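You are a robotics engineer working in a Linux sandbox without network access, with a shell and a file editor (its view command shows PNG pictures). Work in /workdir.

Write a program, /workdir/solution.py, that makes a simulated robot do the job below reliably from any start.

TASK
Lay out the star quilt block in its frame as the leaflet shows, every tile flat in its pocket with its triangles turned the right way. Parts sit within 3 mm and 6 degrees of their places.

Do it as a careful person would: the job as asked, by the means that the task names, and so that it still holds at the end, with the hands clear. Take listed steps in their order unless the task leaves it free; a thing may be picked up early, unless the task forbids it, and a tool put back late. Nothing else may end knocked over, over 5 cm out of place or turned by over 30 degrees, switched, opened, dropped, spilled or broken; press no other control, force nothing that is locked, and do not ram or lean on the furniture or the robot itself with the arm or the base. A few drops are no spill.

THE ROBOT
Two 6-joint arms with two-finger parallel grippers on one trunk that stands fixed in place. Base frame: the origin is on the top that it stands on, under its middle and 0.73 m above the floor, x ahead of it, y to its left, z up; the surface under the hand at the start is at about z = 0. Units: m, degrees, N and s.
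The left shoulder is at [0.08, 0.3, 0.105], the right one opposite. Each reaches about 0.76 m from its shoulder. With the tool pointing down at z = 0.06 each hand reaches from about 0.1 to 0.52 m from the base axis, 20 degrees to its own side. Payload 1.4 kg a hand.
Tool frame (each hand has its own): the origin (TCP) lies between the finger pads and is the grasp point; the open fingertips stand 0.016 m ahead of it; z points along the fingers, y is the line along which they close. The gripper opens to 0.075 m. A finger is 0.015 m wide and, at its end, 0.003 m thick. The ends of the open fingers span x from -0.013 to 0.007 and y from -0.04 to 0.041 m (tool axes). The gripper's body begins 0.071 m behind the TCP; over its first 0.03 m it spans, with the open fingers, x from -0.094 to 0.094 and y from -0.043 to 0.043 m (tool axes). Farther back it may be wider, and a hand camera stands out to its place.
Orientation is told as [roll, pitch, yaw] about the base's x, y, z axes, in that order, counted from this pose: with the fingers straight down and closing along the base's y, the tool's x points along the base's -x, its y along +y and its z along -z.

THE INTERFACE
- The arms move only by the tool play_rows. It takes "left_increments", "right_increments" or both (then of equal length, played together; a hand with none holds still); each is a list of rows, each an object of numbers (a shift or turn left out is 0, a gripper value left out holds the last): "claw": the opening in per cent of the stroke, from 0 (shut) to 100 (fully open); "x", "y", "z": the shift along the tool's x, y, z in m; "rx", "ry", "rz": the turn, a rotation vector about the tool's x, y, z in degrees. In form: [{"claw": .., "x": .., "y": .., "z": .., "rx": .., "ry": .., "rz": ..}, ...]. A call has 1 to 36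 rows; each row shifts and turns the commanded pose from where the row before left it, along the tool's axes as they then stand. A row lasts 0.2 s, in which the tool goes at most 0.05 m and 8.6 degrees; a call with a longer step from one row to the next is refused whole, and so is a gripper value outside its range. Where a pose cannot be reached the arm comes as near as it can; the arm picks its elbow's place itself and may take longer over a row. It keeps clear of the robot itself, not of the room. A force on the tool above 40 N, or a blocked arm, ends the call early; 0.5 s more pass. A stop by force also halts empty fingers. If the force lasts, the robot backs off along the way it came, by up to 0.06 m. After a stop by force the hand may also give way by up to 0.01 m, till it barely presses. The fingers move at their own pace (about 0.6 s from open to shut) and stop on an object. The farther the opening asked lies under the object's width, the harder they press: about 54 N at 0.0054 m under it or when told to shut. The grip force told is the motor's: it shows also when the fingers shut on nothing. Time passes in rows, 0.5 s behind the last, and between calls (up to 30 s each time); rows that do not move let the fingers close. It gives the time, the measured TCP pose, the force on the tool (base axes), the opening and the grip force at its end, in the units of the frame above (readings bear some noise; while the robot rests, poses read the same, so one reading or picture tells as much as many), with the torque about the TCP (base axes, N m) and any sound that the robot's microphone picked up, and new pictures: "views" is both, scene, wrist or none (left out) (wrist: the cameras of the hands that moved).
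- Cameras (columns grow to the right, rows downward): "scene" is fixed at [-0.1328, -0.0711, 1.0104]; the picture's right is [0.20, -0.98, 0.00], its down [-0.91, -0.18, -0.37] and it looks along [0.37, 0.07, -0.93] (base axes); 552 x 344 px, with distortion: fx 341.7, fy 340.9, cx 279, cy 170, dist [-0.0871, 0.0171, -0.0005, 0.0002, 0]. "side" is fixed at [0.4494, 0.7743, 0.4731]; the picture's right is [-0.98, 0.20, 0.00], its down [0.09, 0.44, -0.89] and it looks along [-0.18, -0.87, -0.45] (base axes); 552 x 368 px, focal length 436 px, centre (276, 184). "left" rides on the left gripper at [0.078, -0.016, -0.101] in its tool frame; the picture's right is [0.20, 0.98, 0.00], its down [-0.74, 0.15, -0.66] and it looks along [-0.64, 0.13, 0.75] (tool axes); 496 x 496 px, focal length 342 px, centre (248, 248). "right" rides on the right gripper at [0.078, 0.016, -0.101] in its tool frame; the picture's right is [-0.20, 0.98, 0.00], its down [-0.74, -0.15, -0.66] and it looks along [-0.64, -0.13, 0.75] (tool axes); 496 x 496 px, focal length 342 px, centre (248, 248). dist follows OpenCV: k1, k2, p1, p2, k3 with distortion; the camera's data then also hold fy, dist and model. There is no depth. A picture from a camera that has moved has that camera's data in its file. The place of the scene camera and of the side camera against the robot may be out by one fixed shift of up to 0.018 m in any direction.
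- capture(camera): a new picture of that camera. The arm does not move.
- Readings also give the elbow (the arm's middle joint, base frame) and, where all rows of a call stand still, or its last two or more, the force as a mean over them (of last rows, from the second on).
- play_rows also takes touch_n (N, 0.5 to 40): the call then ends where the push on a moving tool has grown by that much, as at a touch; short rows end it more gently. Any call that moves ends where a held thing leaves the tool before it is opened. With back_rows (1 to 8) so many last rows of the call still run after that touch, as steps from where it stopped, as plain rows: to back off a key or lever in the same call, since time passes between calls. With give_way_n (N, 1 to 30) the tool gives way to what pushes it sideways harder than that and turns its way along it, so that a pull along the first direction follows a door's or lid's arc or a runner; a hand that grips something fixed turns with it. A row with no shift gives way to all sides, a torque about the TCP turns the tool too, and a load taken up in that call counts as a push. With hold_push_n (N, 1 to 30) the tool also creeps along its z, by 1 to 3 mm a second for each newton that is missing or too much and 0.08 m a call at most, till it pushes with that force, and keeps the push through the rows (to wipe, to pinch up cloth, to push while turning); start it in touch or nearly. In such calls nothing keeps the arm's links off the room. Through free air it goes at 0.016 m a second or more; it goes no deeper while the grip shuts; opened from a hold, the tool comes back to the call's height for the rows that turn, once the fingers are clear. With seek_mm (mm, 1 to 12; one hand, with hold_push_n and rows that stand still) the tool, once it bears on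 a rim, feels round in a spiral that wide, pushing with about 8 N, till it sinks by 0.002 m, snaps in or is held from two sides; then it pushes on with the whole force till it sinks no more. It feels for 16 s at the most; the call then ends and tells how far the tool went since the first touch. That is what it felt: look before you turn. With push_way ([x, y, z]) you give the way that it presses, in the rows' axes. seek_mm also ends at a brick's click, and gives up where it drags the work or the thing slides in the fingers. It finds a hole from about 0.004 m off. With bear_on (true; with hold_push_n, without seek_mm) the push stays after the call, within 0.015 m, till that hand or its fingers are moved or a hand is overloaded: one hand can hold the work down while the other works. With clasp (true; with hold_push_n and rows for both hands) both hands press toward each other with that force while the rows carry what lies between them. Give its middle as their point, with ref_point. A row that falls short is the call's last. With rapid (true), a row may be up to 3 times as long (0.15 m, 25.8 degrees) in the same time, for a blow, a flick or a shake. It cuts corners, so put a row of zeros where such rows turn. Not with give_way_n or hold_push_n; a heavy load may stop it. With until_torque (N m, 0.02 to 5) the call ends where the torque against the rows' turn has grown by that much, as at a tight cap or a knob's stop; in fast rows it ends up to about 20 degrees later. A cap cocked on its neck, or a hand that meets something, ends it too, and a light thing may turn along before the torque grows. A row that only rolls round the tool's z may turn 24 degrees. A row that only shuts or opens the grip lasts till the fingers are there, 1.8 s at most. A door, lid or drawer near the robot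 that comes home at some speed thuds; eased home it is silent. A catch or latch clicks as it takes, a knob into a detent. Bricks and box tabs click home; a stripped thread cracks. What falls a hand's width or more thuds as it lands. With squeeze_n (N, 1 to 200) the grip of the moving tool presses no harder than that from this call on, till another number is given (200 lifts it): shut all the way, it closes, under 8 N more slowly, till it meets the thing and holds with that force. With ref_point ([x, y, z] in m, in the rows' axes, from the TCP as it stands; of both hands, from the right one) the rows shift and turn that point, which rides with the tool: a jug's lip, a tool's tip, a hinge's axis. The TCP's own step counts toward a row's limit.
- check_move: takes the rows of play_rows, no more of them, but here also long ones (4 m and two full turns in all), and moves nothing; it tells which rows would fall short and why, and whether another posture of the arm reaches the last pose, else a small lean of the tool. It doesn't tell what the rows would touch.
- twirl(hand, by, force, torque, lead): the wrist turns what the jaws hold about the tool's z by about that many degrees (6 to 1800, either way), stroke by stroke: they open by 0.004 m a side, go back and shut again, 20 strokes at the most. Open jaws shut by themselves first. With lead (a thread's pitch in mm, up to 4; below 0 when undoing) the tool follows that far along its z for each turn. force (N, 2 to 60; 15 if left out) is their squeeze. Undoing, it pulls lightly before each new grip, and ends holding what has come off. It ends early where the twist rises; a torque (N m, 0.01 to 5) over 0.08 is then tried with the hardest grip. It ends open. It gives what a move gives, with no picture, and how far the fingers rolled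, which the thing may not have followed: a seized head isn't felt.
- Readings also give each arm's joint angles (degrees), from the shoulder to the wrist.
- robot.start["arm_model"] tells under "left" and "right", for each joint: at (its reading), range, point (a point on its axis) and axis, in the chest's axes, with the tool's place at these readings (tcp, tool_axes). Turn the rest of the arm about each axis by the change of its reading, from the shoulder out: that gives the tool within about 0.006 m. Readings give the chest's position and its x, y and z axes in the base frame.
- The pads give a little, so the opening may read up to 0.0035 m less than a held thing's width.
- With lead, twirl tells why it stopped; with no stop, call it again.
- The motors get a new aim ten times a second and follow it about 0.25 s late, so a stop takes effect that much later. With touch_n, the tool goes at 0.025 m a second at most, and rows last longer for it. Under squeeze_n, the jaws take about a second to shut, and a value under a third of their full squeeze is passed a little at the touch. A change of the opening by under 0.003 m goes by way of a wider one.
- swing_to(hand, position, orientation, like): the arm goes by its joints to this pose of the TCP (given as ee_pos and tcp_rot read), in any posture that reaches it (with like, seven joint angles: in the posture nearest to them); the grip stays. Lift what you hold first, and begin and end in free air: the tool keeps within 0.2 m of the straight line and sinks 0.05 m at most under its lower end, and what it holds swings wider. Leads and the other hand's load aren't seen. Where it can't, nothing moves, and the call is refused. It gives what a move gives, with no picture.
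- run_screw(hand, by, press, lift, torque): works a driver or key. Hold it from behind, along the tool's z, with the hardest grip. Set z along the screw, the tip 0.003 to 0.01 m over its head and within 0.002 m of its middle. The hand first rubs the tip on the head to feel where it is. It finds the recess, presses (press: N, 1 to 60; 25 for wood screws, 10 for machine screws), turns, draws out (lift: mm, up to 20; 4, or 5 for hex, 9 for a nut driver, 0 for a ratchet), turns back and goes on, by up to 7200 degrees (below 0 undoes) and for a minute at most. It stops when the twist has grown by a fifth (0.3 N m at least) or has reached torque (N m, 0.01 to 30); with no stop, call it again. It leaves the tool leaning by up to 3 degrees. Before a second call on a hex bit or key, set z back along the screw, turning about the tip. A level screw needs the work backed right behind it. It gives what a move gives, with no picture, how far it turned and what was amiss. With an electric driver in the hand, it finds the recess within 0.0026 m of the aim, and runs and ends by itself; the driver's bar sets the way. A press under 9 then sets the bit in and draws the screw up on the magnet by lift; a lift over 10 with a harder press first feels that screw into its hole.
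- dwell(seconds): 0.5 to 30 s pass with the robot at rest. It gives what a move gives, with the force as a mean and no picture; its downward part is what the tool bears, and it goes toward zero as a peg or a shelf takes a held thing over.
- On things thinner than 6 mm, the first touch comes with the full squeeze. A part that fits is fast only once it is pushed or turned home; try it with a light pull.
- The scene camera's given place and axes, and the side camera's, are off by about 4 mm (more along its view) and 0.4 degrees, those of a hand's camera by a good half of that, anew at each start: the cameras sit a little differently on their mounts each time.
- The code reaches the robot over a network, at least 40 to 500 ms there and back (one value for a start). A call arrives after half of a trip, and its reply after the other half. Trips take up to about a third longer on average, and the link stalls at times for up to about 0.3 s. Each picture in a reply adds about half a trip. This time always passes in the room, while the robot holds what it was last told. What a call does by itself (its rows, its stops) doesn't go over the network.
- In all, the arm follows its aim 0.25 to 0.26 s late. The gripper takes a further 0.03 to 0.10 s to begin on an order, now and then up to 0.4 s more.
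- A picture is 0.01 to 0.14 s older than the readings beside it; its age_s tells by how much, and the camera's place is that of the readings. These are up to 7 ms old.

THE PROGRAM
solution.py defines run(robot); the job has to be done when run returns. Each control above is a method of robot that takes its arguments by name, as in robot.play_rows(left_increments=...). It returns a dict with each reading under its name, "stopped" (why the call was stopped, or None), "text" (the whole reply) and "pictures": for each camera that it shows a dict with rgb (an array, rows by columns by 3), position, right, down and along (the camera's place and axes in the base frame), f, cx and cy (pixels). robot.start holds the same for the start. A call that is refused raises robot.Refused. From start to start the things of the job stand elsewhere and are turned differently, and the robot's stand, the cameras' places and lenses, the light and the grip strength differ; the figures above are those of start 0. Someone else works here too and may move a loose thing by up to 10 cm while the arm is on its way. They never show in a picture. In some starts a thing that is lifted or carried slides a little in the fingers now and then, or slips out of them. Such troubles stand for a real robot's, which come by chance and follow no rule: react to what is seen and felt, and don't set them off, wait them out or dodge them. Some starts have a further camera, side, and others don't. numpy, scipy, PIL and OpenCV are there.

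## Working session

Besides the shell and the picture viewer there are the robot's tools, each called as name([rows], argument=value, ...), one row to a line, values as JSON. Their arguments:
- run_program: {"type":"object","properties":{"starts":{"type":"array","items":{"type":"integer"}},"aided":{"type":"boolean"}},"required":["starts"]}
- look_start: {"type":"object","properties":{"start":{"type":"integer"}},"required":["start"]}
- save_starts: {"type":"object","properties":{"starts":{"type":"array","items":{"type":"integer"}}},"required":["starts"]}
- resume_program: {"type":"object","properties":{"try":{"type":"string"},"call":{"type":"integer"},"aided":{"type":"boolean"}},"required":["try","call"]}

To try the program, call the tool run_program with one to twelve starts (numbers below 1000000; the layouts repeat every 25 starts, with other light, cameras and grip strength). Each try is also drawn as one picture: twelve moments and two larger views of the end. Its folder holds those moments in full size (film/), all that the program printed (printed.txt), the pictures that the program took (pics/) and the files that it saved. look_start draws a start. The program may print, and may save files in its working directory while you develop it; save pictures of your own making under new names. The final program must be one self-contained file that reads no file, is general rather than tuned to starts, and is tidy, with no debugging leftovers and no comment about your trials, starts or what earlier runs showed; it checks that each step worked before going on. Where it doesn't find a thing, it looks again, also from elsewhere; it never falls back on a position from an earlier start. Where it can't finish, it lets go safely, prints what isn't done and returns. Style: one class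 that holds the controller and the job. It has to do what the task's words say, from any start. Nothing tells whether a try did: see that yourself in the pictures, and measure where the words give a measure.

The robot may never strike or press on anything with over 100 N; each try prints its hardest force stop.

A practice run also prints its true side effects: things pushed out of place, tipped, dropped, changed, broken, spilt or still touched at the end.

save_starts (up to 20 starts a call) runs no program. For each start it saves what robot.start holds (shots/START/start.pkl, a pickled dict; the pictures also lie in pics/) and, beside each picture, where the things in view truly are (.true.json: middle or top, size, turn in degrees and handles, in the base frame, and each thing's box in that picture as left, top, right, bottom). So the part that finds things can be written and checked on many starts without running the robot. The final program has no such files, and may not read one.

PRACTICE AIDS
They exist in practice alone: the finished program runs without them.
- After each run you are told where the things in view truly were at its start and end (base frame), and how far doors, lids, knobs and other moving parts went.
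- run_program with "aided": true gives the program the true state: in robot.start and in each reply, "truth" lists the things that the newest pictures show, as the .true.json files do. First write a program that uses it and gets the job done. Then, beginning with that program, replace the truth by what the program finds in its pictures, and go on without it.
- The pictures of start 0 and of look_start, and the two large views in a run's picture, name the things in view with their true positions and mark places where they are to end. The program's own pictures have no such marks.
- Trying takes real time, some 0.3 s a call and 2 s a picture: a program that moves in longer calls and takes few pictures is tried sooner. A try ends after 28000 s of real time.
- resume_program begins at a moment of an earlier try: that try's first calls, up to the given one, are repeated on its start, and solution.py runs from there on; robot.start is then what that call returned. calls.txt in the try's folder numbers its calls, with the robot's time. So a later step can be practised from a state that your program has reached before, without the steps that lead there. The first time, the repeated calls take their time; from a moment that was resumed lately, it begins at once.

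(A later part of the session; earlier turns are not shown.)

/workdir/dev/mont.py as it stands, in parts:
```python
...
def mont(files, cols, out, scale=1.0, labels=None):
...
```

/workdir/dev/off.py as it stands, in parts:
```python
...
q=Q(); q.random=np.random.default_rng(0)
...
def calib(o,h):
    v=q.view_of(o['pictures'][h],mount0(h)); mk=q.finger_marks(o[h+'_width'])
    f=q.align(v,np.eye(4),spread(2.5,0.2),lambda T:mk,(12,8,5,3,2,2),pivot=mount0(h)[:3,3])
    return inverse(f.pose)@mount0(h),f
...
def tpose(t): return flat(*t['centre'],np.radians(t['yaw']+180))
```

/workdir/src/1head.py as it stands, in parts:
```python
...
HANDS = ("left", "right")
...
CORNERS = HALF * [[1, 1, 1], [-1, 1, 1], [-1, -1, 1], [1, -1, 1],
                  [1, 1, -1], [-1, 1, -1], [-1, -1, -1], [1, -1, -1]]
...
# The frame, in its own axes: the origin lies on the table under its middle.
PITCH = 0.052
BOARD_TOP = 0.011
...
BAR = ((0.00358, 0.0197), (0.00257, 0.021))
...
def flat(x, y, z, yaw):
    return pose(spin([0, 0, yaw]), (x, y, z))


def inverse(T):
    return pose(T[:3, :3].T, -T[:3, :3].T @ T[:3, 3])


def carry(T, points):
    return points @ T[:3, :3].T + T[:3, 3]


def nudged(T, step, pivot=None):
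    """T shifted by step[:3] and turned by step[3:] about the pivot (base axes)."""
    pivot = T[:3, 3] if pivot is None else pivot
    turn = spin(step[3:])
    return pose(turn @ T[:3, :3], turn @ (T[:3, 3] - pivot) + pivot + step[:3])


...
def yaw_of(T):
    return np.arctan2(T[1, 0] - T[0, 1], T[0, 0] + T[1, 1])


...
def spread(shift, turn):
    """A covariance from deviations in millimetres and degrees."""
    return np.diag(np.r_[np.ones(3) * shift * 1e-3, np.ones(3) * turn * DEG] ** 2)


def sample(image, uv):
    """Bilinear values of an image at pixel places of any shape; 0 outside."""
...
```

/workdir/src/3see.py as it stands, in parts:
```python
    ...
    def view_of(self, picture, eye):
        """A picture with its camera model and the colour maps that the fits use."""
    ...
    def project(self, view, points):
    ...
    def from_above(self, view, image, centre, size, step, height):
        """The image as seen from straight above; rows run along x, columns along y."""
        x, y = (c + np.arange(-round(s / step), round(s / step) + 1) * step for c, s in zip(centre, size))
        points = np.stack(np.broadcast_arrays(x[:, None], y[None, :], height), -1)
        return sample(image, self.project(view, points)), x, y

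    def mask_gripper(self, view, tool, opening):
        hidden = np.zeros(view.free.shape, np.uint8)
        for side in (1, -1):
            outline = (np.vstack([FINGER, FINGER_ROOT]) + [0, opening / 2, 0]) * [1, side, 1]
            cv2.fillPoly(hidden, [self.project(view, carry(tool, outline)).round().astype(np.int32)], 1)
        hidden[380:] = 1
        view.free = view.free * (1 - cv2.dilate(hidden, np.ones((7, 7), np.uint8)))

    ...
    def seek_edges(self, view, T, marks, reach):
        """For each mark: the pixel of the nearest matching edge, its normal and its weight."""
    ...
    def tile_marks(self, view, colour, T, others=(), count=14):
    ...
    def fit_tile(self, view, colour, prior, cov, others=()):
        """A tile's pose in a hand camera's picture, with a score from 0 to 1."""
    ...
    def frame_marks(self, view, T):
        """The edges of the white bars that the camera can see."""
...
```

```bash
cd /workdir; cat src/3see.py
```

```text
    # ------------------------------------------------------------------ pictures

    def view_of(self, picture, eye):
        """A picture with its camera model and the colour maps that the fits use."""
        rgb = cv2.GaussianBlur(picture["rgb"].astype(np.float32), (0, 0), 0.7)
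        log = np.log(rgb + 8)
        red, blue = log[..., 0] - log[..., 1], log[..., 2] - log[..., 1]
        colours = {"gold": ramp(-blue - 0.5 * np.abs(red), 0.53, 0.73) * ramp(red, -0.05, 0.05),
                   "green": ramp(np.minimum(-red, -blue), 0.16, 0.30),
                   "blue": ramp((blue - red) / 2, 0.15, 0.30)}
        free = np.zeros(rgb.shape[:2], np.float32)
        free[2:-2, 2:-2] = 1
        return Record(rgb=rgb, light=log.max(2), pale=log[..., 2], colours=colours, free=free, eye=eye,
                      focus=np.array([picture["f"], picture.get("fy", picture["f"])]),
                      centre=np.array([picture["cx"], picture["cy"]]),
                      dist=np.array(picture.get("dist", np.zeros(5)), float))

    def project(self, view, points):
        local = (points - view.eye[:3, 3]) @ view.eye[:3, :3]
        xy = local[..., :2] / np.maximum(local[..., 2:], 1e-3)
        if view.dist.any():
            k1, k2, p1, p2, k3 = view.dist
            x, y = xy[..., 0], xy[..., 1]
            r = np.minimum(x * x + y * y, 1.5)
            xy = xy * (1 + r * (k1 + r * (k2 + r * k3)))[..., None] + np.stack(
                [2 * p1 * x * y + p2 * (r + 2 * x * x), p1 * (r + 2 * y * y) + 2 * p2 * x * y], -1)
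        return xy * view.focus + view.centre

    def ground(self, view, uv, height):
        """Where the ray through a pixel meets the level plane at this height."""
        matrix = np.array([[view.focus[0], 0, view.centre[0]], [0, view.focus[1], view.centre[1]], [0, 0, 1]])
        xy = cv2.undistortPoints(np.array([[uv]], float), matrix, view.dist)[0, 0]
        ray = view.eye[:3, :3] @ np.r_[xy, 1]
        return view.eye[:3, 3] + ray * (height - view.eye[2, 3]) / min(ray[2], -0.05)

    def from_above(self, view, image, centre, size, step, height):
        """The image as seen from straight above; rows run along x, columns along y."""
        x, y = (c + np.arange(-round(s / step), round(s / step) + 1) * step for c, s in zip(centre, size))
        points = np.stack(np.broadcast_arrays(x[:, None], y[None, :], height), -1)
        return sample(image, self.project(view, points)), x, y

    def mask_gripper(self, view, tool, opening):
        hidden = np.zeros(view.free.shape, np.uint8)
        for side in (1, -1):
            outline = (np.vstack([FINGER, FINGER_ROOT]) + [0, opening / 2, 0]) * [1, side, 1]
            cv2.fillPoly(hidden, [self.project(view, carry(tool, outline)).round().astype(np.int32)], 1)
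        hidden[380:] = 1
        view.free = view.free * (1 - cv2.dilate(hidden, np.ones((7, 7), np.uint8)))

    def shaded(self, view, points, boxes):
        """Which points lie behind one of these tiles, as the camera sees them."""
        hit = np.zeros(len(points), bool)
        for box in boxes:
            back = inverse(box)
            eye = carry(back, view.eye[:3, 3])
            way = carry(back, points) - eye
            way[np.abs(way) < 1e-9] = 1e-9
            low, high = (-HALF - 0.001 - eye) / way, (HALF + 0.001 - eye) / way
            enter, leave = np.minimum(low, high).max(1), np.maximum(low, high).min(1)
            hit |= (enter < leave) & (enter < 0.97) & (leave > 0)
        return hit

    # ------------------------------------------------------------------ edge fitting

    def marks(self, points, along, outward, tint, weight=1.0, group=-1):
        """Rows of edge marks: place, direction, side, the colour step towards that side,
        weight, and a group whose colour step is taken from the picture (-1: as given)."""
        parts = [np.broadcast_to(part, (len(points), 3)) for part in (points, along, outward, tint)]
        return np.column_stack(parts + [np.broadcast_to(part, len(points)) for part in (weight, group)])

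    def seek_edges(self, view, T, marks, reach):
        """For each mark: the pixel of the nearest matching edge, its normal and its weight."""
        points = carry(T, marks[:, :3])
        uv = self.project(view, points)
        along = self.project(view, points + 1e-4 * marks[:, 3:6] @ T[:3, :3].T) - uv
        outward = self.project(view, points + 1e-4 * marks[:, 6:9] @ T[:3, :3].T) - uv
        along /= np.linalg.norm(along, axis=1, keepdims=True) + 1e-12
        normal = along[:, ::-1] * [-1, 1]
        normal *= np.where((normal * outward).sum(1) < 0, -1, 1)[:, None]
        steps = np.arange(-reach - 1, reach + 1.1, 0.5)
        line = uv[:, None] + steps[:, None] * normal[:, None]
        profile = sum(sample(view.rgb, line + shift * along[:, None]) for shift in (-1.5, 0, 1.5)) / 3
        clear = sample(view.free, line) > 0.99
        tint = marks[:, 9:12].copy()
        rise = profile[:, steps >= 1.5][:, :4].mean(1) - profile[:, steps <= -1.5][:, -4:].mean(1)
        for group in np.unique(marks[marks[:, 13] >= 0, 13]):
            members = marks[:, 13] == group
            if (members & clear.all(1)).any():
                tint[members] = np.median(rise[members & clear.all(1)], axis=0)
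        tint /= np.linalg.norm(tint, axis=1, keepdims=True) + 1e-9
        value = (profile * tint[:, None]).sum(2)
        slope = (value[:, 2:] - value[:, :-2]) * (clear[:, 2:] & clear[:, :-2])
        steps = steps[1:-1]
        rows = np.arange(len(marks))
        peak = 1 + (slope * (1 - 0.35 * (steps / (reach + 1)) ** 2))[:, 1:-1].argmax(1)
        before, top, after = (slope[rows, peak + k] for k in (-1, 0, 1))
        offset = steps[peak] + 0.25 * np.clip((after - before) / (2 * top - before - after + 1e-6), -2, 2)
        contrast = top / (profile[rows, peak + 1].mean(1) + 20)
        seen = clear[:, np.abs(np.r_[-99, steps, 99]) <= 1.5].all(1)
        weight = marks[:, 12] * ramp(contrast, 0.02, 0.08) * seen * (top >= np.maximum(before, after))
        return uv + offset[:, None] * normal, normal, weight, marks[:, 12] * seen

    def align(self, view, prior, cov, marks_at, reaches, pivot=None, first=None):
        """Fit a pose to the picture's edges. The prior has this covariance about the pivot."""
        pivot = prior[:3, 3] if pivot is None else pivot
        step = np.zeros(6) if first is None else gap(pose(at=pivot), first @ inverse(prior) @ pose(at=pivot))
        trust = total = np.linalg.inv(cov)
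        support = seen = 0.0
        for reach in reaches:
            T = nudged(prior, step, pivot)
            marks = marks_at(T)
            if len(marks) < 6:
                break
            target, normal, weight, visible = self.seek_edges(view, T, marks, reach)
            for scale in np.array([0.8, 0.5, 0.35, 0.35]) * reach:
                points = carry(nudged(prior, step, pivot), marks[:, :3])
                uv = self.project(view, points)
                miss = ((uv - target) * normal).sum(1)
                pull = np.stack([((self.project(view, points + 1e-5 * axis) - uv) * normal).sum(1) * 1e5
                                 for axis in np.eye(3)], 1)
                slope = np.hstack([pull, np.cross(points - pivot - step[:3], pull)])
                share = weight / (1 + (miss / scale) ** 2) ** 2 / max(0.4 * reach, 1.0) ** 2
                total = slope.T @ (slope * share[:, None]) + trust
                step = step - np.linalg.solve(total, slope.T @ (share * miss) + trust @ step)
            support, seen = (weight * (np.abs(miss) < 1.3)).sum(), visible.sum()
        return Record(pose=nudged(prior, step, pivot), step=step, cov=np.linalg.inv(total),
                      support=support, share=support / max(seen, 1e-6), strain=step @ trust @ step)

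    def finger_marks(self, opening):
        marks = []
        for side in (1, -1):
            outline = (FINGER + [0, opening / 2, 0]) * [1, side, 1]
            outward = np.array([[0, 1, 0], [0, 1, 0], [0, 0, 1], [0, -1, 0.3], [0, -1, 0]]) * [1, side, 1]
            for a, b, count, out in zip(outline, outline[1:], (8, 10, 2, 4, 12), outward):
                points = np.linspace(a, b, count + 2)[1:-1]
                marks.append(self.marks(points, (b - a) / np.linalg.norm(b - a), out, (1, 1, 1)))
        return np.vstack(marks)

    # ------------------------------------------------------------------ tiles

    def face_labels(self, colour, eye, least):
        """What each face shows to cameras at these places (tile axes); thin faces count as unseen."""
        way = eye[..., None, :] - FACE_NORMALS * HALF
        facing = (way * FACE_NORMALS).sum(-1) / np.linalg.norm(way, axis=-1)
        labels = np.array([PRINT, PRINT if colour == "green" else CREAM] + [FLANK] * 5)
        return np.where(facing * 2 * HALF[2] > least, labels, OUTSIDE)

    def tile_scores(self, view, colour, turns, places, blur):
        """How well tiles at these poses match the picture, judged `blur` metres either side of each edge."""
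        maps = np.dstack([view.colours[colour], view.light, view.pale, view.free])
        uv = self.project(view, np.einsum("mij,kj->mki", turns, np.vstack([CORNERS, SPOTS])) + places[:, None])
        eye = np.einsum("mji,mj->mi", turns, view.eye[:3, 3] - places)
        labels = self.face_labels(colour, eye, 0.7 * blur)
        left, right = labels[:, EDGES[:, 2], None], labels[:, EDGES[:, 3], None]
        start, way = uv[:, EDGES[:, 0]], uv[:, EDGES[:, 1]] - uv[:, EDGES[:, 0]]
        length = np.linalg.norm(way, axis=-1, keepdims=True) + 1e-6
        width = np.maximum(blur * view.focus[0] / np.linalg.norm(eye, axis=1), 1.0)
        across = (way[..., ::-1] * [1, -1] / length * width[:, None, None])[:, :, None]
        line = start[:, :, None] + np.linspace(0.14, 0.86, 5)[:, None] * way[:, :, None]
        across = across * np.where(left > right, 1, -1)[..., None]
        inner, outer = np.maximum(left, right), np.minimum(left, right)
        a, b = sample(maps, line + across), sample(maps, line - across)
        dye, shade = a[..., 0] - b[..., 0], a[..., 1] - b[..., 1]
        own = np.where(inner == PRINT, a[..., 0], 1 - a[..., 0])
        score = np.select([outer == FLANK, inner == PRINT, inner == CREAM],
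                          [own * ramp(shade, 0, 0.3), dye, own * ramp(np.abs(a[..., 2] - b[..., 2]), -0.03, 0.25)],
                          np.maximum(dye, ramp(-shade, 0, 0.3)))
        weight = length * (left != right) * np.array([0, 0.4, 0.7, 1])[inner]
        seen = a[..., 3] * b[..., 3]
        total = 5 * weight.sum((1, 2)) + 1e-6
        edges = (weight * (seen * score + (1 - seen) * 0.45)).sum((1, 2)) / total
        spots = sample(maps, uv[:, 8:])
        inside = spots[..., 0].copy()
        if colour != "green":
            inside[:, 4:] = 1 - np.maximum(inside[:, 4:], ramp(
                spots[:, :4, 1].mean(1, keepdims=True) - spots[:, 4:, 1], 0.0, 0.25))
        inside = (spots[..., 3] * inside + (1 - spots[..., 3]) * 0.7).mean(1)
        return 0.7 * edges + 0.3 * (2 * inside - 1), (weight * seen).sum((1, 2)) / total

    def search_tile(self, view, colour, prior, cov, count=500, rounds=7):
        """An annealed random search for a tile's pose around a prior."""
        root, trust = np.linalg.cholesky(cov), np.linalg.inv(cov)
        pixel = np.linalg.norm(prior[:3, 3] - view.eye[:3, 3]) / view.focus[0]
        wide = min(np.sqrt(max(cov[0, 0], cov[1, 1])) * 0.5, 0.005)
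        steps = self.random.standard_normal((3 * count, 6)) @ root.T
        steps[0] = 0
        for blur in np.geomspace(max(wide, 1.5 * pixel), max(0.0009, pixel), rounds):
            turns = spin(steps[:, 3:] * [1, 1, 0]) @ spin(steps[:, 3:] * [0, 0, 1]) @ prior[:3, :3]
            scores, seen = self.tile_scores(view, colour, turns, prior[:3, 3] + steps[:, :3], blur)
            best = np.argsort(0.004 * ((steps @ trust) * steps).sum(1) - scores)[:count // 16]
            top = best[0]
            found = Record(pose=pose(turns[top], prior[:3, 3] + steps[top, :3]), score=scores[top], seen=seen[top])
            limit = np.minimum(np.sqrt(np.diag(cov)) * 0.5, 0.45 * blur * np.array([1, 1, 1, 50, 50, 40]))
            noise = self.random.standard_normal((count, 6)) * limit
            sight = prior[:3, 3] - view.eye[:3, 3]
            noise[:, :3] += noise[:, 2:3] * np.r_[sight[:2] / min(sight[2], -0.05), 0]
            noise[:len(best)] = 0
            steps = steps[np.resize(best, count)] + noise
        return found

    def tile_marks(self, view, colour, T, others=(), count=14):
        labels = self.face_labels(colour, carry(inverse(T), view.eye[:3, 3]), 0.0006)
        marks = [np.zeros((0, 14))]
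        for index, (a, b, left, right) in enumerate(EDGES):
            inner, outer = sorted((labels[left], labels[right]), reverse=True)
            if inner == outer:
                continue
            points = np.linspace(CORNERS[a], CORNERS[b], (count // 2 if index >= 9 else count) + 2)[1:-1]
            along = (CORNERS[b] - CORNERS[a]) / np.linalg.norm(CORNERS[b] - CORNERS[a])
            outward = np.cross(along, FACE_NORMALS[left] if labels[left] == inner else -FACE_NORMALS[right])
            known = outer == FLANK or (inner, outer) == (PRINT, OUTSIDE)
            marks.append(self.marks(points, along, outward, FADE[colour] if inner == PRINT else (-1, -1, -1),
                                    0.3 if inner == FLANK else 0.7, -1 if known else index))
        marks = np.vstack(marks)
        return marks[~self.shaded(view, carry(T, marks[:, :3]), others)]

    def fit_tile(self, view, colour, prior, cov, others=()):
        """A tile's pose in a hand camera's picture, with a score from 0 to 1."""
        found = self.search_tile(view, colour, prior, cov)
        centre = nudged(prior, np.r_[0, 0, 0, 0, 0, yaw_of(found.pose @ inverse(prior))])
        fit = self.align(view, centre, cov, lambda T: self.tile_marks(view, colour, T, others),
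                         (4, 3, 2, 2), first=found.pose)
        pixel = np.linalg.norm(fit.pose[:3, 3] - view.eye[:3, 3]) / view.focus[0]
        scores, seen = self.tile_scores(view, colour, fit.pose[None, :3, :3], fit.pose[None, :3, 3],
                                        max(0.0012, 2 * pixel))
        fit.score, fit.seen, fit.colour = scores[0], seen[0], colour
        return fit

    def blobs(self, view, colour, least=2.2e-4):
        """Places of patches of this colour that are large enough to be part of a tile."""
        mask = ((view.colours[colour] > 0.5) & (view.free > 0.5)).astype(np.uint8)
        if view.eye[2, 3] < 0.6:
            mask = cv2.morphologyEx(mask, cv2.MORPH_OPEN, np.ones((5, 5), np.uint8))
        count, _, stats, centres = cv2.connectedComponentsWithStats(mask, connectivity=4)
        found = []
        for index in range(1, count):
            place = self.ground(view, centres[index] + 0.5, BOARD_TOP + 0.015)
            area = stats[index, 4] * (np.linalg.norm(place - view.eye[:3, 3]) / view.focus[0]) ** 2
            if area > least:
                found.append(place)
        return found

    # ------------------------------------------------------------------ frame

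    def frame_marks(self, view, T):
        """The edges of the white bars that the camera can see."""
        eye = carry(inverse(T), view.eye[:3, 3])
        run = np.add.outer(np.arange(4) - 1.5, np.linspace(-0.36, 0.36, 6)).ravel() * PITCH
        marks = []
        for axis in (0, 1):
            across, along = np.eye(3)[axis], np.eye(3)[1 - axis]
            for side in (1, -1):
                for middle in (-PITCH, 0, PITCH):
                    half, height = max(BAR, key=lambda c: (side * (middle - eye[axis]) + c[0]) / (eye[2] - c[1]))
                    points = np.outer(run, along) + (middle + side * half) * across + [0, 0, height]
                    marks.append(self.marks(points, along, side * across, (-0.3, -0.5, -1)))
        return np.vstack(marks)
```

```bash
cd /workdir; cat dev/kin.py dev/exphead.py dev/off.py dev/t3.py dev/common.py dev/mont.py; cat solution.py | tail -50
```

```text
import numpy as np, pickle
from scipy.spatial.transform import Rotation as Rot
R0=np.diag([-1.,1,-1])
def rot_of(rpy): return Rot.from_euler('xyz',rpy,degrees=True).as_matrix()@R0
def rv(v): return Rot.from_rotvec(v).as_matrix()
class Kin:
    def __init__(s,m,chest):
        idx=[0,1,3,4,5,6]
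        s.at=np.radians(np.array(m['at'])[idx]); s.rng=np.radians(np.array(m['range'])[idx])
        s.pt=np.array(m['point'])[idx]+chest; s.ax=np.array(m['axis'])[idx]; s.ax/=np.linalg.norm(s.ax,axis=1)[:,None]
        s.tcp=np.array(m['tcp'])+chest; u,_,v=np.linalg.svd(np.array(m['tool_axes']).T); s.R=u@v
    def fk(s,q,jac=False):
        R=np.eye(3);t=np.zeros(3);A=[];P=[]
        for i in range(6):
            A.append(R@s.ax[i]);P.append(R@s.pt[i]+t)
            r=rv(s.ax[i]*(q[i]-s.at[i])); t=R@(s.pt[i]-r@s.pt[i])+t; R=R@r
        p=R@s.tcp+t
        if jac:
            A=np.array(A);P=np.array(P)
            return p,R@s.R,np.vstack([np.cross(A,p-P).T,A.T]),P
        return p,R@s.R
    def ik(s,p,R,q):
        q=q.copy()
        for it in range(60):
            pp,RR,J,_=s.fk(q,True)
            e=np.r_[p-pp,0.2*Rot.from_matrix(R@RR.T).as_rotvec()]; J[3:]*=0.2
            if np.abs(e).max()<1e-5: return q,True
            d=np.linalg.solve(J.T@J+1e-5*np.eye(6),J.T@e); d*=min(1,0.4/np.abs(d).max())
            q=np.clip(q+d,s.rng[:,0],s.rng[:,1])
        return q,False
if __name__=='__main__':
    d=pickle.load(open('shots/0/start.pkl','rb'))
    k=Kin(d['arm_model']['right'],np.array(d['chest position']))
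    for lean in (0,10,20,30,-10):
      for z in (0.02,0.04,0.07,0.1,0.14,0.18):
        ok=[];q=k.at
        for r in np.arange(0.02,0.7,0.005):
            q2,g=k.ik(np.array([0.06+r,-0.3,z]),rot_of([0,-lean,0]),k.at)
            if g: ok.append((r,np.degrees(q2).round()))
        print(lean,z,'%.3f %.3f'%(ok[0][0],ok[-1][0]),ok[0][1],ok[-1][1]) if ok else print(lean,z,None)
import numpy as np, pickle, time
from scipy.spatial.transform import Rotation as Rot
R0=np.diag([-1.,1,-1])
def rot_of(rpy): return Rot.from_euler('xyz',rpy,degrees=True).as_matrix()@R0
def rpy_of(R): return Rot.from_matrix(R@R0).as_euler('xyz',degrees=True)
def rv(v): return Rot.from_rotvec(v).as_matrix()
LOG=[]
class X:
    def __init__(s,robot):
        s.r=robot; s.last=robot.start; LOG.append(('start',{},robot.start))
        s.cmd={h:s.pose(h) for h in ('left','right')}
    def pose(s,h): return np.array(s.last[h+'_ee_pos']),rot_of(s.last[h+'_tcp_rot'])
    def call(s,name,**k):
        o=getattr(s.r,name)(**k); LOG.append((name,k,o))
        if 'left_ee_pos' in o: s.last=o
        return o
    def rows(s,h,p1,R1,step=0.03,ang=7,frm=None):
        p0,Ra=frm or s.cmd[h]
        w=Rot.from_matrix(Ra.T@R1).as_rotvec()
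        n=max(1,int(np.ceil(max(np.linalg.norm(p1-p0)/step,np.degrees(np.linalg.norm(w))/ang))))
        out=[]
        for i in range(n):
            R=Ra@rv(w*i/n); d=R.T@(p1-p0)/n; a=np.degrees(w/n)
            out.append(dict(x=d[0],y=d[1],z=d[2],rx=a[0],ry=a[1],rz=a[2]))
        return [{k:float(v) for k,v in r.items()} for r in out]
    def go(s,h,p,rpy,views=None,step=0.03,tag='',claw=None,**k):
        p=np.array(p,float);R=rot_of(rpy) if np.ndim(rpy)==1 else rpy
        rows=s.rows(h,p,R,step)
        if claw is not None: rows[0]['claw']=claw
        if views: k['views']=views
        o=s.call('play_rows',**{h+'_increments':rows},**k); s.cmd[h]=(p,R); s.show(h,tag); return o
    def show(s,h,tag=''):
        o=s.last; p,R=s.pose(h)
        print(len(LOG)-1,tag,'t%.1f'%o['clock'],'cmd',(s.cmd[h][0]*1000).round(1),'err',((p-s.cmd[h][0])*1000).round(1),'rot',np.degrees(Rot.from_matrix(R@s.cmd[h][1].T).as_rotvec()).round(1),'F',o[h+'_ft_force'],'q',o[h+'_joint angles'],'w',o[h+'_width'],o['stopped'] or '')
    def save(s): pickle.dump(LOG,open('log.pkl','wb'))
import sys; sys.path.insert(0,'/workdir/dev')
from common import *
from mont import mont
exec(open('/workdir/src/1head.py').read()+'class Q:\n'+open('/workdir/src/3see.py').read())
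q=Q(); q.random=np.random.default_rng(0)
def read(o,h): return pose(Rot.from_euler('xyz',o[h+'_tcp_rot'],degrees=True).as_matrix()@DOWN,o[h+'_ee_pos'])
def mount0(h):
    m=np.diag([1,SIDE[h],1]); ax=CAMERA_AXES@m; ax[0]*=SIDE[h]
    u,_,v=np.linalg.svd(ax.T); return pose(u@v,m@CAMERA_AT)
def calib(o,h):
    v=q.view_of(o['pictures'][h],mount0(h)); mk=q.finger_marks(o[h+'_width'])
    f=q.align(v,np.eye(4),spread(2.5,0.2),lambda T:mk,(12,8,5,3,2,2),pivot=mount0(h)[:3,3])
    return inverse(f.pose)@mount0(h),f
def draw(im,v,T,col=(0,0,255),k=1):
    uv=q.project(v,carry(T,CORNERS))*k
    for a,b in EDGES[[0,1,2,3,4,9],:2]: cv2.line(im,tuple((uv[a]*16-8).round().astype(int)),tuple((uv[b]*16-8).round().astype(int)),col,1,cv2.LINE_AA,4)
def tpose(t): return flat(*t['centre'],np.radians(t['yaw']+180))
from off import *
from kin import Kin
import time
FY={0:0,2:-.1,3:.1,15:-.05,1:-.2,23:0}
out=[]
for s in FY:
    L=pickle.load(open(f'/workdir/runs/005_start{s}/log.pkl','rb')); F=flat(0.302,FY[s],0,0); TT=L[0][2]['truth']
    for h in HANDS:
        obs=[o for n,k,o in L[1:] if h in o.get('pictures',{})]
        M=max((calib(o,h) for o in obs[:6]),key=lambda r:r[1].support)[0]
        corr=np.eye(4)
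        for o in obs[1:-1]:
            tool=read(o,h); v=q.view_of(o['pictures'][h],tool@M); q.mask_gripper(v,tool,0.075)
            best=None
            for tr in range(5):
                first=nudged(F,q.random.standard_normal(6)*[.006,.006,.005,.02,.02,.03]*(tr>0),tool[:3,3])
                f=q.align(v,F,spread(10,4),lambda T:q.frame_marks(v,T),(22,14,8,4,2,2),pivot=tool[:3,3],first=first)
                if best is None or f.support>best.support: best=f
            true=F@inverse(best.pose)@tool; v.eye=true@M; tl=[]
            for t in TT:
                if t['tilt']==0 and sample(v.free,q.project(v,carry(tpose(t),CORNERS))).min()>0.9:
                    r=q.fit_tile(v,t['name'].split()[0],tpose(t),spread(6,3))
                    if r.share>0.8: tl.append((np.array(t['centre'])-F[:3,3],gap(tpose(t),r.pose),v.eye[:3,3]-F[:3,3],t['name']))
            out.append(dict(s=s,h=h,tool=tool,true=true,q=o[h+'_joint angles'],share=best.share,sup=best.support,tl=tl,cov=best.cov))
pickle.dump(out,open('t3.pkl','wb'))
for s in FY:
    for h in HANDS:
        E=np.array([gap(r['tool'],r['true']) for r in out if r['s']==s and r['h']==h and r['share']>0.6])*np.r_[[1000]*3,[1/DEG]*3]
        print(s,h,len(E),E.mean(0).round(1),E.std(0).round(1))
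T=[t for r in out if r['share']>0.6 for t in r['tl']]
P=np.array([t[0] for t in T]);D=np.array([t[1] for t in T]);print(len(T),'mean',(D.mean(0)*1000).round(2),'sd',(D.std(0)*1000).round(2),'scale y',np.polyfit(P[:,1],D[:,1],1),'x',np.polyfit(P[:,0],D[:,0],1))
import json,glob,pickle,numpy as np,cv2
from scipy.spatial.transform import Rotation as Rot
def start(s): return pickle.load(open(f'/workdir/shots/{s}/start.pkl','rb'))
def truth(s):
    th={}
    for f in sorted(glob.glob(f'/workdir/shots/{s}/pics/*.true.json')):
        for t in json.load(open(f))['things']: th[(t['name'],tuple(t['centre']))]=t
    return list(th.values())
def proj(pic,P):
    R=np.array([pic['right'],pic['down'],pic['along']]); c=(P-pic['position'])@R.T
    x=c[...,0]/c[...,2];y=c[...,1]/c[...,2]
    if 'dist' in pic:
        k1,k2,p1,p2,k3=pic['dist']; r=x*x+y*y; g=1+r*(k1+r*(k2+r*k3))
        x,y=x*g+2*p1*x*y+p2*(r+2*x*x),y*g+p1*(r+2*y*y)+2*p2*x*y
    return np.stack([pic['f']*x+pic['cx'],pic.get('fy',pic['f'])*y+pic['cy']],-1)
def ortho(pic,z,x0,x1,y0,y1,res):
    X,Y=np.meshgrid(np.arange(x1,x0,-res),np.arange(y1,y0,-res),indexing='ij')
    uv=proj(pic,np.stack([X,Y,np.full_like(X,z)],-1)).astype(np.float32)-0.5
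    return cv2.remap(pic['rgb'][...,::-1].copy(),uv[...,0],uv[...,1],cv2.INTER_CUBIC)
import cv2, numpy as np, sys
def mont(files, cols, out, scale=1.0, labels=None):
    ims=[cv2.imread(f) if isinstance(f,str) else f for f in files]
    ims=[cv2.resize(i,None,fx=scale,fy=scale,interpolation=cv2.INTER_CUBIC if scale>1 else cv2.INTER_AREA) for i in ims]
    h=max(i.shape[0] for i in ims); w=max(i.shape[1] for i in ims)
    rows=(len(ims)+cols-1)//cols
    M=np.zeros((rows*h,cols*w,3),np.uint8)
    for k,i in enumerate(ims):
        r,c=divmod(k,cols); M[r*h:r*h+i.shape[0],c*w:c*w+i.shape[1]]=i
        if labels: cv2.putText(M,str(labels[k]),(c*w+3,r*h+16),0,0.5,(0,0,255),1,cv2.LINE_AA)
    cv2.imwrite(out,M)
    def fk(s,q,jac=False):
        R=np.eye(3);t=np.zeros(3);A=[];P=[]
        for i in range(6):
            A.append(R@s.ax[i]);P.append(R@s.pt[i]+t)
            r=rv(s.ax[i]*(q[i]-s.at[i])); t=R@(s.pt[i]-r@s.pt[i])+t; R=R@r
        p=R@s.tcp+t
        if jac:
            A=np.array(A);P=np.array(P)
            return p,R@s.R,np.vstack([np.cross(A,p-P).T,A.T]),P
        return p,R@s.R
    def ik(s,p,R,q):
        q=q.copy()
        for it in range(60):
            pp,RR,J,_=s.fk(q,True)
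            e=np.r_[p-pp,0.2*Rot.from_matrix(R@RR.T).as_rotvec()]; J[3:]*=0.2
            if np.abs(e).max()<1e-5: return q,True
            d=np.linalg.solve(J.T@J+1e-5*np.eye(6),J.T@e); d*=min(1,0.4/np.abs(d).max())
            q=np.clip(q+d,s.rng[:,0],s.rng[:,1])
        return q,False
def run(robot):
    x=X(robot); rs=np.random.RandomState(1)
    g=[t['centre'] for t in robot.start['truth'] if t['name'][:2]=='gr']
    fy=round((min(c[1] for c in g)+0.168)/0.05)*0.05; print('fy',fy)
    try:
        for h,sg in (('right',-1),('left',1)):
            k=Kin(robot.start['arm_model'][h],np.array(robot.start['chest position']))
            x.go(h,[0.30,sg*0.3,0.12],[0,0,0],'wrist')
            n=0; last=np.zeros(2)
            for tr in range(600):
                p=np.array([0.302+rs.uniform(-.08,.08),fy+rs.uniform(-.1,.1),rs.uniform(0.075,0.12)])
                az=np.degrees(np.arctan2(p[1]-sg*0.3,p[0]-0.06)); yaw=az+rs.uniform(-105,105); lean=rs.uniform(0,15)
                ax=np.array([np.sin(np.radians(az)),-np.cos(np.radians(az)),0])
                R=rv(ax*np.radians(lean))@rot_of([0,0,yaw])
                c=p+R[:,0]*0.04
                if abs(c[0]-0.302)>0.085 or abs(c[1]-fy)>0.085: continue
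                q0=k.at.copy();q0[0]=-sg*np.radians(az)
                q,ok=k.ik(p,R,q0)
                if not ok or np.degrees(q[3])>84: continue
                p0,Ra=x.cmd[h]
                w=Rot.from_matrix(Ra.T@R).as_rotvec()
                if np.linalg.norm(w)>2.2: continue
                x.go(h,p,R,'wrist')
                if n%3==0:
                    for d in ([0.004,0,0],[-0.004,0.004,0],[0,-0.004,-0.008]):
                        p=p+d; x.go(h,p,R,'wrist',tag='small')
                n+=1
                if n>=9: break
            x.go(h,[0.28,sg*0.25,0.12],[0,0,0])
            x.go(h,[0.2,sg*0.42,0.12],[0,0,sg*40],'both')
    finally: x.save()
```

View /workdir/start0/pics/000_scene.png

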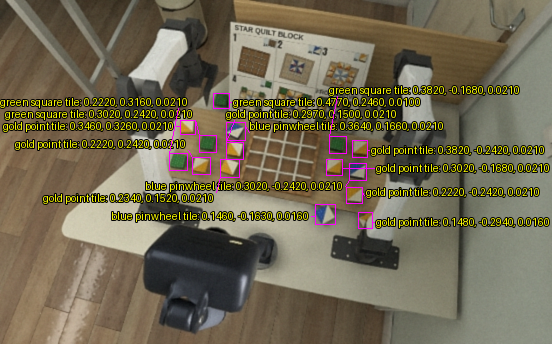

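```bash
cd /workdir/dev; ls ../runs ../runs/005_start0 ../runs/005_start0/pics | head -70; python -c "
from off import *
L=pickle.load(open('/workdir/runs/005_start0/log.pkl','rb'))
ims=[o['pictures'][h]['rgb'][...,::-1] for n,k,o in L[1:] for h in HANDS if h in o.get('pictures',{})]
print(len(ims))
mont([ims[i] for i in (1,5,6,7,20,24)],3,'../view/a.png',1.0)
print(L[3][2]['text'])
"
```

```text
../runs:
003_start13
004_start13
005_start0
005_start1
005_start15
005_start2
005_start23
005_start3

../runs/005_start0:
calls.txt
film
film.png
log.pkl
pics
printed.txt
solution.py

../runs/005_start0/pics:
000_left.json
000_left.png
000_right.json
000_right.png
000_scene.json
000_scene.png
000_side.json
000_side.png
001_right.json
001_right.png
002_right.json
002_right.png
003_right.json
003_right.png
005_right.json
005_right.png
006_right.json
006_right.png
007_right.json
007_right.png
009_right.json
009_right.png
010_right.json
010_right.png
011_right.json
011_right.png
013_right.json
013_right.png
014_right.json
014_right.png
015_right.json
015_right.png
017_right.json
017_right.png
018_right.json
018_right.png
020_right.json
020_right.png
021_right.json
021_right.png
022_right.json
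022_right.png
023_right.json
023_right.png
024_right.json
024_right.png
027_right.json
027_right.png
027_scene.json
027_scene.png
40
clock: 5.9
left_ee_pos: [0.3974, 0.296, 0.1125]
left_tcp_rot: [-0.3, 1.0, -0.1]
left_ft_force: [0.2, -0.3, 0.1]
left_torque: [0.0, -0.02, -0.03]
left_width: 0.075
left_finger_force: 0.0
left_joint angles: [0.5, 25.5, 0.0, 76.3, 79.2, 89.7, 0.4]
left_elbow: [0.1941, 0.299, 0.343]
right_ee_pos: [0.29, 0.0456, 0.0751]
right_tcp_rot: [1.6, -1.8, 15.1]
right_ft_force: [-5.9, -9.3, -2.6]
right_torque: [0.08, -0.03, 0.06]
right_width: 0.075
right_finger_force: 0.1
right_joint angles: [52.6, 39.2, 0.0, 63.1, 75.4, 89.8, 37.5]
right_elbow: [0.173, -0.152, 0.31]
right joints allow a turn about the tool's z of: [80.0, -160.0]
chest position: [-0.0, -0.0001, 0.1049]
chest axes: [[1.0, 0.0, 0.0], [0.0, 1.0, 0.0], [0.0, 0.0, 1.0]]
```

View /workdir/view/a.png

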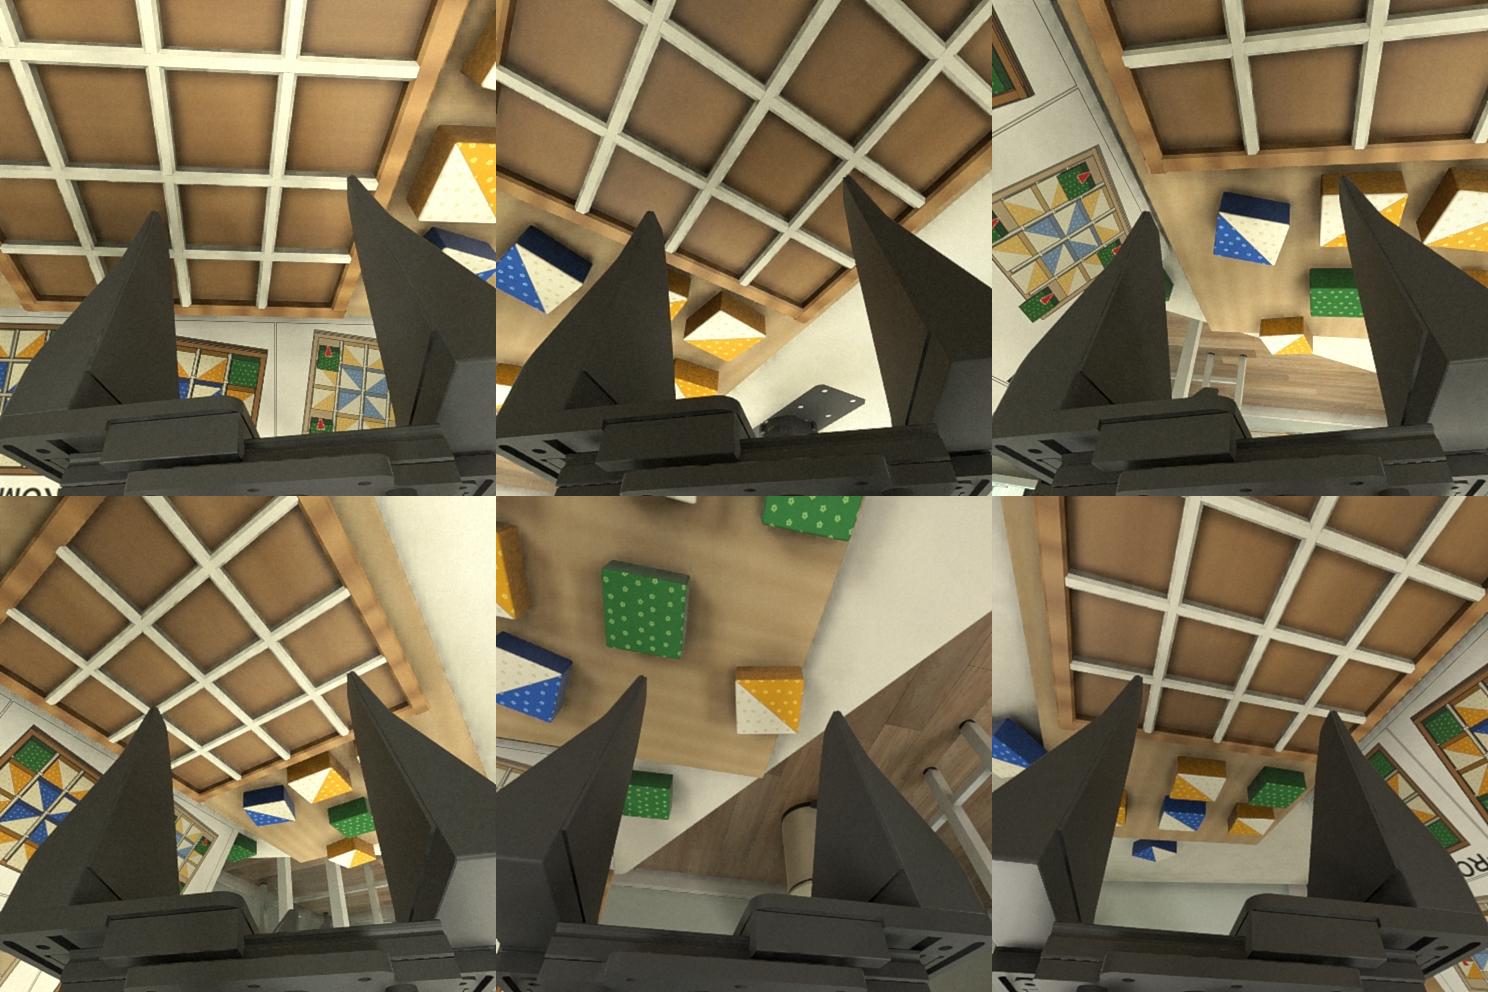

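```bash
cd /workdir/dev; cat > t4.py <<'E'
from off import *
import off
from scipy.optimize import least_squares
FY={0:0,2:-.1,3:.1,15:-.05,1:-.2,23:0}
R=pickle.load(open('t3.pkl','rb')); i=0; data=[]
def bar_points(eye,p,spec):
    pitch,h0,z0,h1,z1=p[:5]
    axis,side,m,run,k=spec.T; axis=axis.astype(int)
    P=np.zeros((len(spec),3)); r=np.arange(len(spec))
    P[r,axis]=m*pitch+side*np.where(k,h1,h0); P[r,1-axis]=run*pitch; P[:,2]=np.where(k,z1,z0)
    return P+[p[5],p[6],0]
for s in FY:
    L=pickle.load(open(f'/workdir/runs/005_start{s}/log.pkl','rb')); F=flat(0.302,FY[s],0,0); TT=L[0][2]['truth']
    for h in HANDS:
        obs=[o for n,k,o in L[1:] if h in o.get('pictures',{})]
        M=max((calib(o,h) for o in obs[:6]),key=lambda r:r[1].support)[0]
        for o in obs[1:-1]:
            r=R[i]; i+=1
            if r['share']<0.6 or (s,h)==(15,'right'): continue
            tool=r['true']; v=q.view_of(o['pictures'][h],tool@M); q.mask_gripper(v,tool,0.075)
            mk=q.frame_marks(v,F); tg,nm,w,_=q.seek_edges(v,F,mk,2)
            eye=carry(inverse(F),v.eye[:3,3]); run=np.add.outer(np.arange(4) - 1.5, np.linspace(-0.36, 0.36, 6)).ravel()
            spec=[]
            for axis in (0,1):
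                for side in (1,-1):
                    for m in (-1,0,1):
                        k=int(np.argmax([(side*(m*PITCH-eye[axis])+c[0])/(eye[2]-c[1]) for c in BAR]))
                        spec+=[[axis,side,m,x,k] for x in run]
            ok=w>0.5; fr=(np.array(spec)[ok],tg[ok],nm[ok]); tl=[]
            for t in TT:
                if t['tilt']==0 and sample(v.free,q.project(v,carry(tpose(t),CORNERS))).min()>0.9:
                    c=t['name'].split()[0]; f=q.fit_tile(v,c,nudged(tpose(t),np.r_[0,0,-.007,0,0,0]),spread(6,3))
                    if f.share>0.8:
                        m2=q.tile_marks(v,c,f.pose); a,b,w2,_=q.seek_edges(v,f.pose,m2,2); ok=w2>0.25
                        T=tpose(t)
                        if c=='green': T=T@flat(0,0,0,round(yaw_of(inverse(T)@f.pose)/(np.pi/2))*np.pi/2)
                        tl.append((carry(T,m2[ok,:3]),a[ok],b[ok]))
            if tl: data.append((Record(eye=v.eye,dist=v.dist,focus=v.focus,centre=v.centre),F,fr,[np.vstack(x) for x in zip(*tl)]))
print(len(data))
def res(p,d,c):
    v,F,fr,tl=d; vv=Record(**vars(v)); vv.eye=nudged(v.eye,c)
    return np.r_[((q.project(vv,carry(F,bar_points(None,p,fr[0])))-fr[1])*fr[2]).sum(1),((q.project(vv,tl[0])-tl[1])*tl[2]).sum(1)]
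p=np.array([PITCH,*BAR[0],*BAR[1],0,0]); p[[2,4]]+=.007; C=np.zeros((len(data),6)); C[:,2]=.007
for it in range(10):
    H=np.eye(7)*1e-3;g=np.zeros(7);st=[];allr=[]
    for d,c in zip(data,C):
        r=res(p,d,c); Jp=np.array([(res(p+1e-6*e,d,c)-r)*1e6 for e in np.eye(7)]).T; Jc=np.array([(res(p,d,c+1e-6*e)-r)*1e6 for e in np.eye(6)]).T
        w=1/(1+(r/(0.6 if it>2 else 3))**2); A=np.linalg.inv(Jc.T@(Jc*w[:,None])); B=Jc.T@(Jp*w[:,None]); b=Jc.T@(w*r)
        H+=Jp.T@(Jp*w[:,None])-B.T@A@B; g+=Jp.T@(w*r)-B.T@A@b; st.append((A,B,b)); allr.append(r)
    dp=-np.linalg.solve(H,g); p+=dp
    for k,(A,B,b) in enumerate(st): C[k]-=A@(b+B@dp)
    print((p*1000).round(2),np.median(np.abs(np.concatenate(allr))).round(3))
print('sd',(np.sqrt(np.diag(np.linalg.inv(H)))*300).round(3))
E
python t4.py
```

```text
88
[52.7   3.61 23.92  2.55 25.28  0.09 -0.09] 0.364
[52.72  3.61 23.77  2.56 25.13  0.09 -0.11] 0.217
[52.73  3.61 23.75  2.56 25.11  0.09 -0.11] 0.221
[52.71  3.61 23.91  2.58 25.22  0.12 -0.09] 0.221
[52.7   3.61 23.96  2.58 25.27  0.13 -0.07] 0.203
[52.7   3.61 23.98  2.57 25.29  0.13 -0.06] 0.198
[ 5.270e+01  3.610e+00  2.399e+01  2.570e+00  2.530e+01  1.400e-01
 -5.000e-02] 0.197
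[ 5.270e+01  3.620e+00  2.399e+01  2.570e+00  2.531e+01  1.400e-01
 -5.000e-02] 0.196
[ 5.270e+01  3.620e+00  2.399e+01  2.570e+00  2.531e+01  1.400e-01
 -5.000e-02] 0.196
[ 5.270e+01  3.620e+00  2.399e+01  2.570e+00  2.531e+01  1.400e-01
 -5.000e-02] 0.196
sd [0.007 0.002 0.017 0.081 0.087 0.008 0.013]
```

```bash
cd /workdir/dev; sed -i 's/^PITCH = 0.052$/PITCH = 0.0527/; s/^BAR = .*/BAR = ((0.0036, 0.024), (0.0026, 0.0253))/' ../src/1head.py; python t3.py; cat > t5.py <<'E'
from off import *
FY={0:0,2:-.1,3:.1,15:-.05,1:-.2,23:0}
R=pickle.load(open('t3.pkl','rb')); i=0; V=[]
for s in FY:
    L=pickle.load(open(f'/workdir/runs/005_start{s}/log.pkl','rb')); F=flat(0.302,FY[s],0,0)
    for h in HANDS:
        obs=[o for n,k,o in L[1:] if h in o.get('pictures',{})]
        M=max((calib(o,h) for o in obs[:6]),key=lambda r:r[1].support)[0]
        for o in obs[1:-1]:
            r=R[i]; i+=1
            if r['share']<0.6 or (s,h)==(15,'right'): continue
            V.append((s,h,o['pictures'][h],inverse(F)@r['true']@M,inverse(F)@r['true']))
pickle.dump(V,open('frameviews.pkl','wb'))
ims=[]
for k in (0,6,30,60,100,140):
    s,h,p,e,t=V[k]; v=q.view_of(p,e)
    im,x,y=q.from_above(v,p['rgb'],(0,0),(0.13,0.13),0.0005,0.025); im=np.ascontiguousarray(im[::-1,::-1,::-1])
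    ims.append(im)
mont(ims,3,'../view/a.png',1.0,[str((V[k][3][:3,3]*1000).round()) for k in (0,6,30,60,100,140)])
E
python t5.py
```

```text
0 left 18 [-0.2  3.  -1.2  0.8  0.2  0.6] [1.  0.8 0.6 0.1 0.1 0.1]
0 right 18 [ 2.9 -5.5 -0.1 -2.  -0.8 -0.5] [1.1 0.9 0.9 0.2 0.2 0.1]
2 left 17 [ -6.6 -14.1  -0.4  -1.2  -4.2  -0.1] [1.7 1.6 1.1 0.5 0.3 0.1]
2 right 18 [ 1.9 -1.8  0.3 -1.7 -1.2 -0.5] [0.9 0.8 0.9 0.2 0.2 0.2]
3 left 18 [-1.5 -1.7 -0.3 -0.1 -1.  -0.6] [0.5 0.9 1.1 0.2 0.1 0.1]
3 right 18 [-1.4 -1.6 -5.3 -0.6  0.  -0.3] [0.9 0.7 2.3 0.2 0.2 0.2]
15 left 18 [ 0.   9.1 -5.7  0.6  3.3 -1.9] [1.8 1.4 2.3 0.7 0.2 0.3]
15 right 11 [  3.2 -13.8  -2.3  -2.2   4.3  -1.9] [1.4 1.2 1.4 0.3 0.1 0.3]
1 left 18 [ 0.2  4.2 -2.6  0.8  1.1  2.4] [1.  0.7 0.6 0.1 0.1 0.1]
1 right 18 [-0.9  2.2  1.8 -0.  -1.9 -0.6] [0.7 0.9 0.9 0.2 0.2 0.2]
23 left 17 [-0.6  8.6 -6.9  1.5  1.2  2.7] [1.2 1.8 1.5 0.2 0.3 0.2]
23 right 18 [ 3.2 -8.9 -3.4 -2.5  0.4 -1.5] [1.2 1.4 1.  0.1 0.2 0.1]
192 mean [ 0.46 -0.08 -1.47  0.91 -1.    0.91] sd [ 0.69  3.05  0.85 13.86  7.4   8.4 ] scale y [1.33645539e-02 1.86972277e-05] x [0.00783547 0.0002659 ]
```

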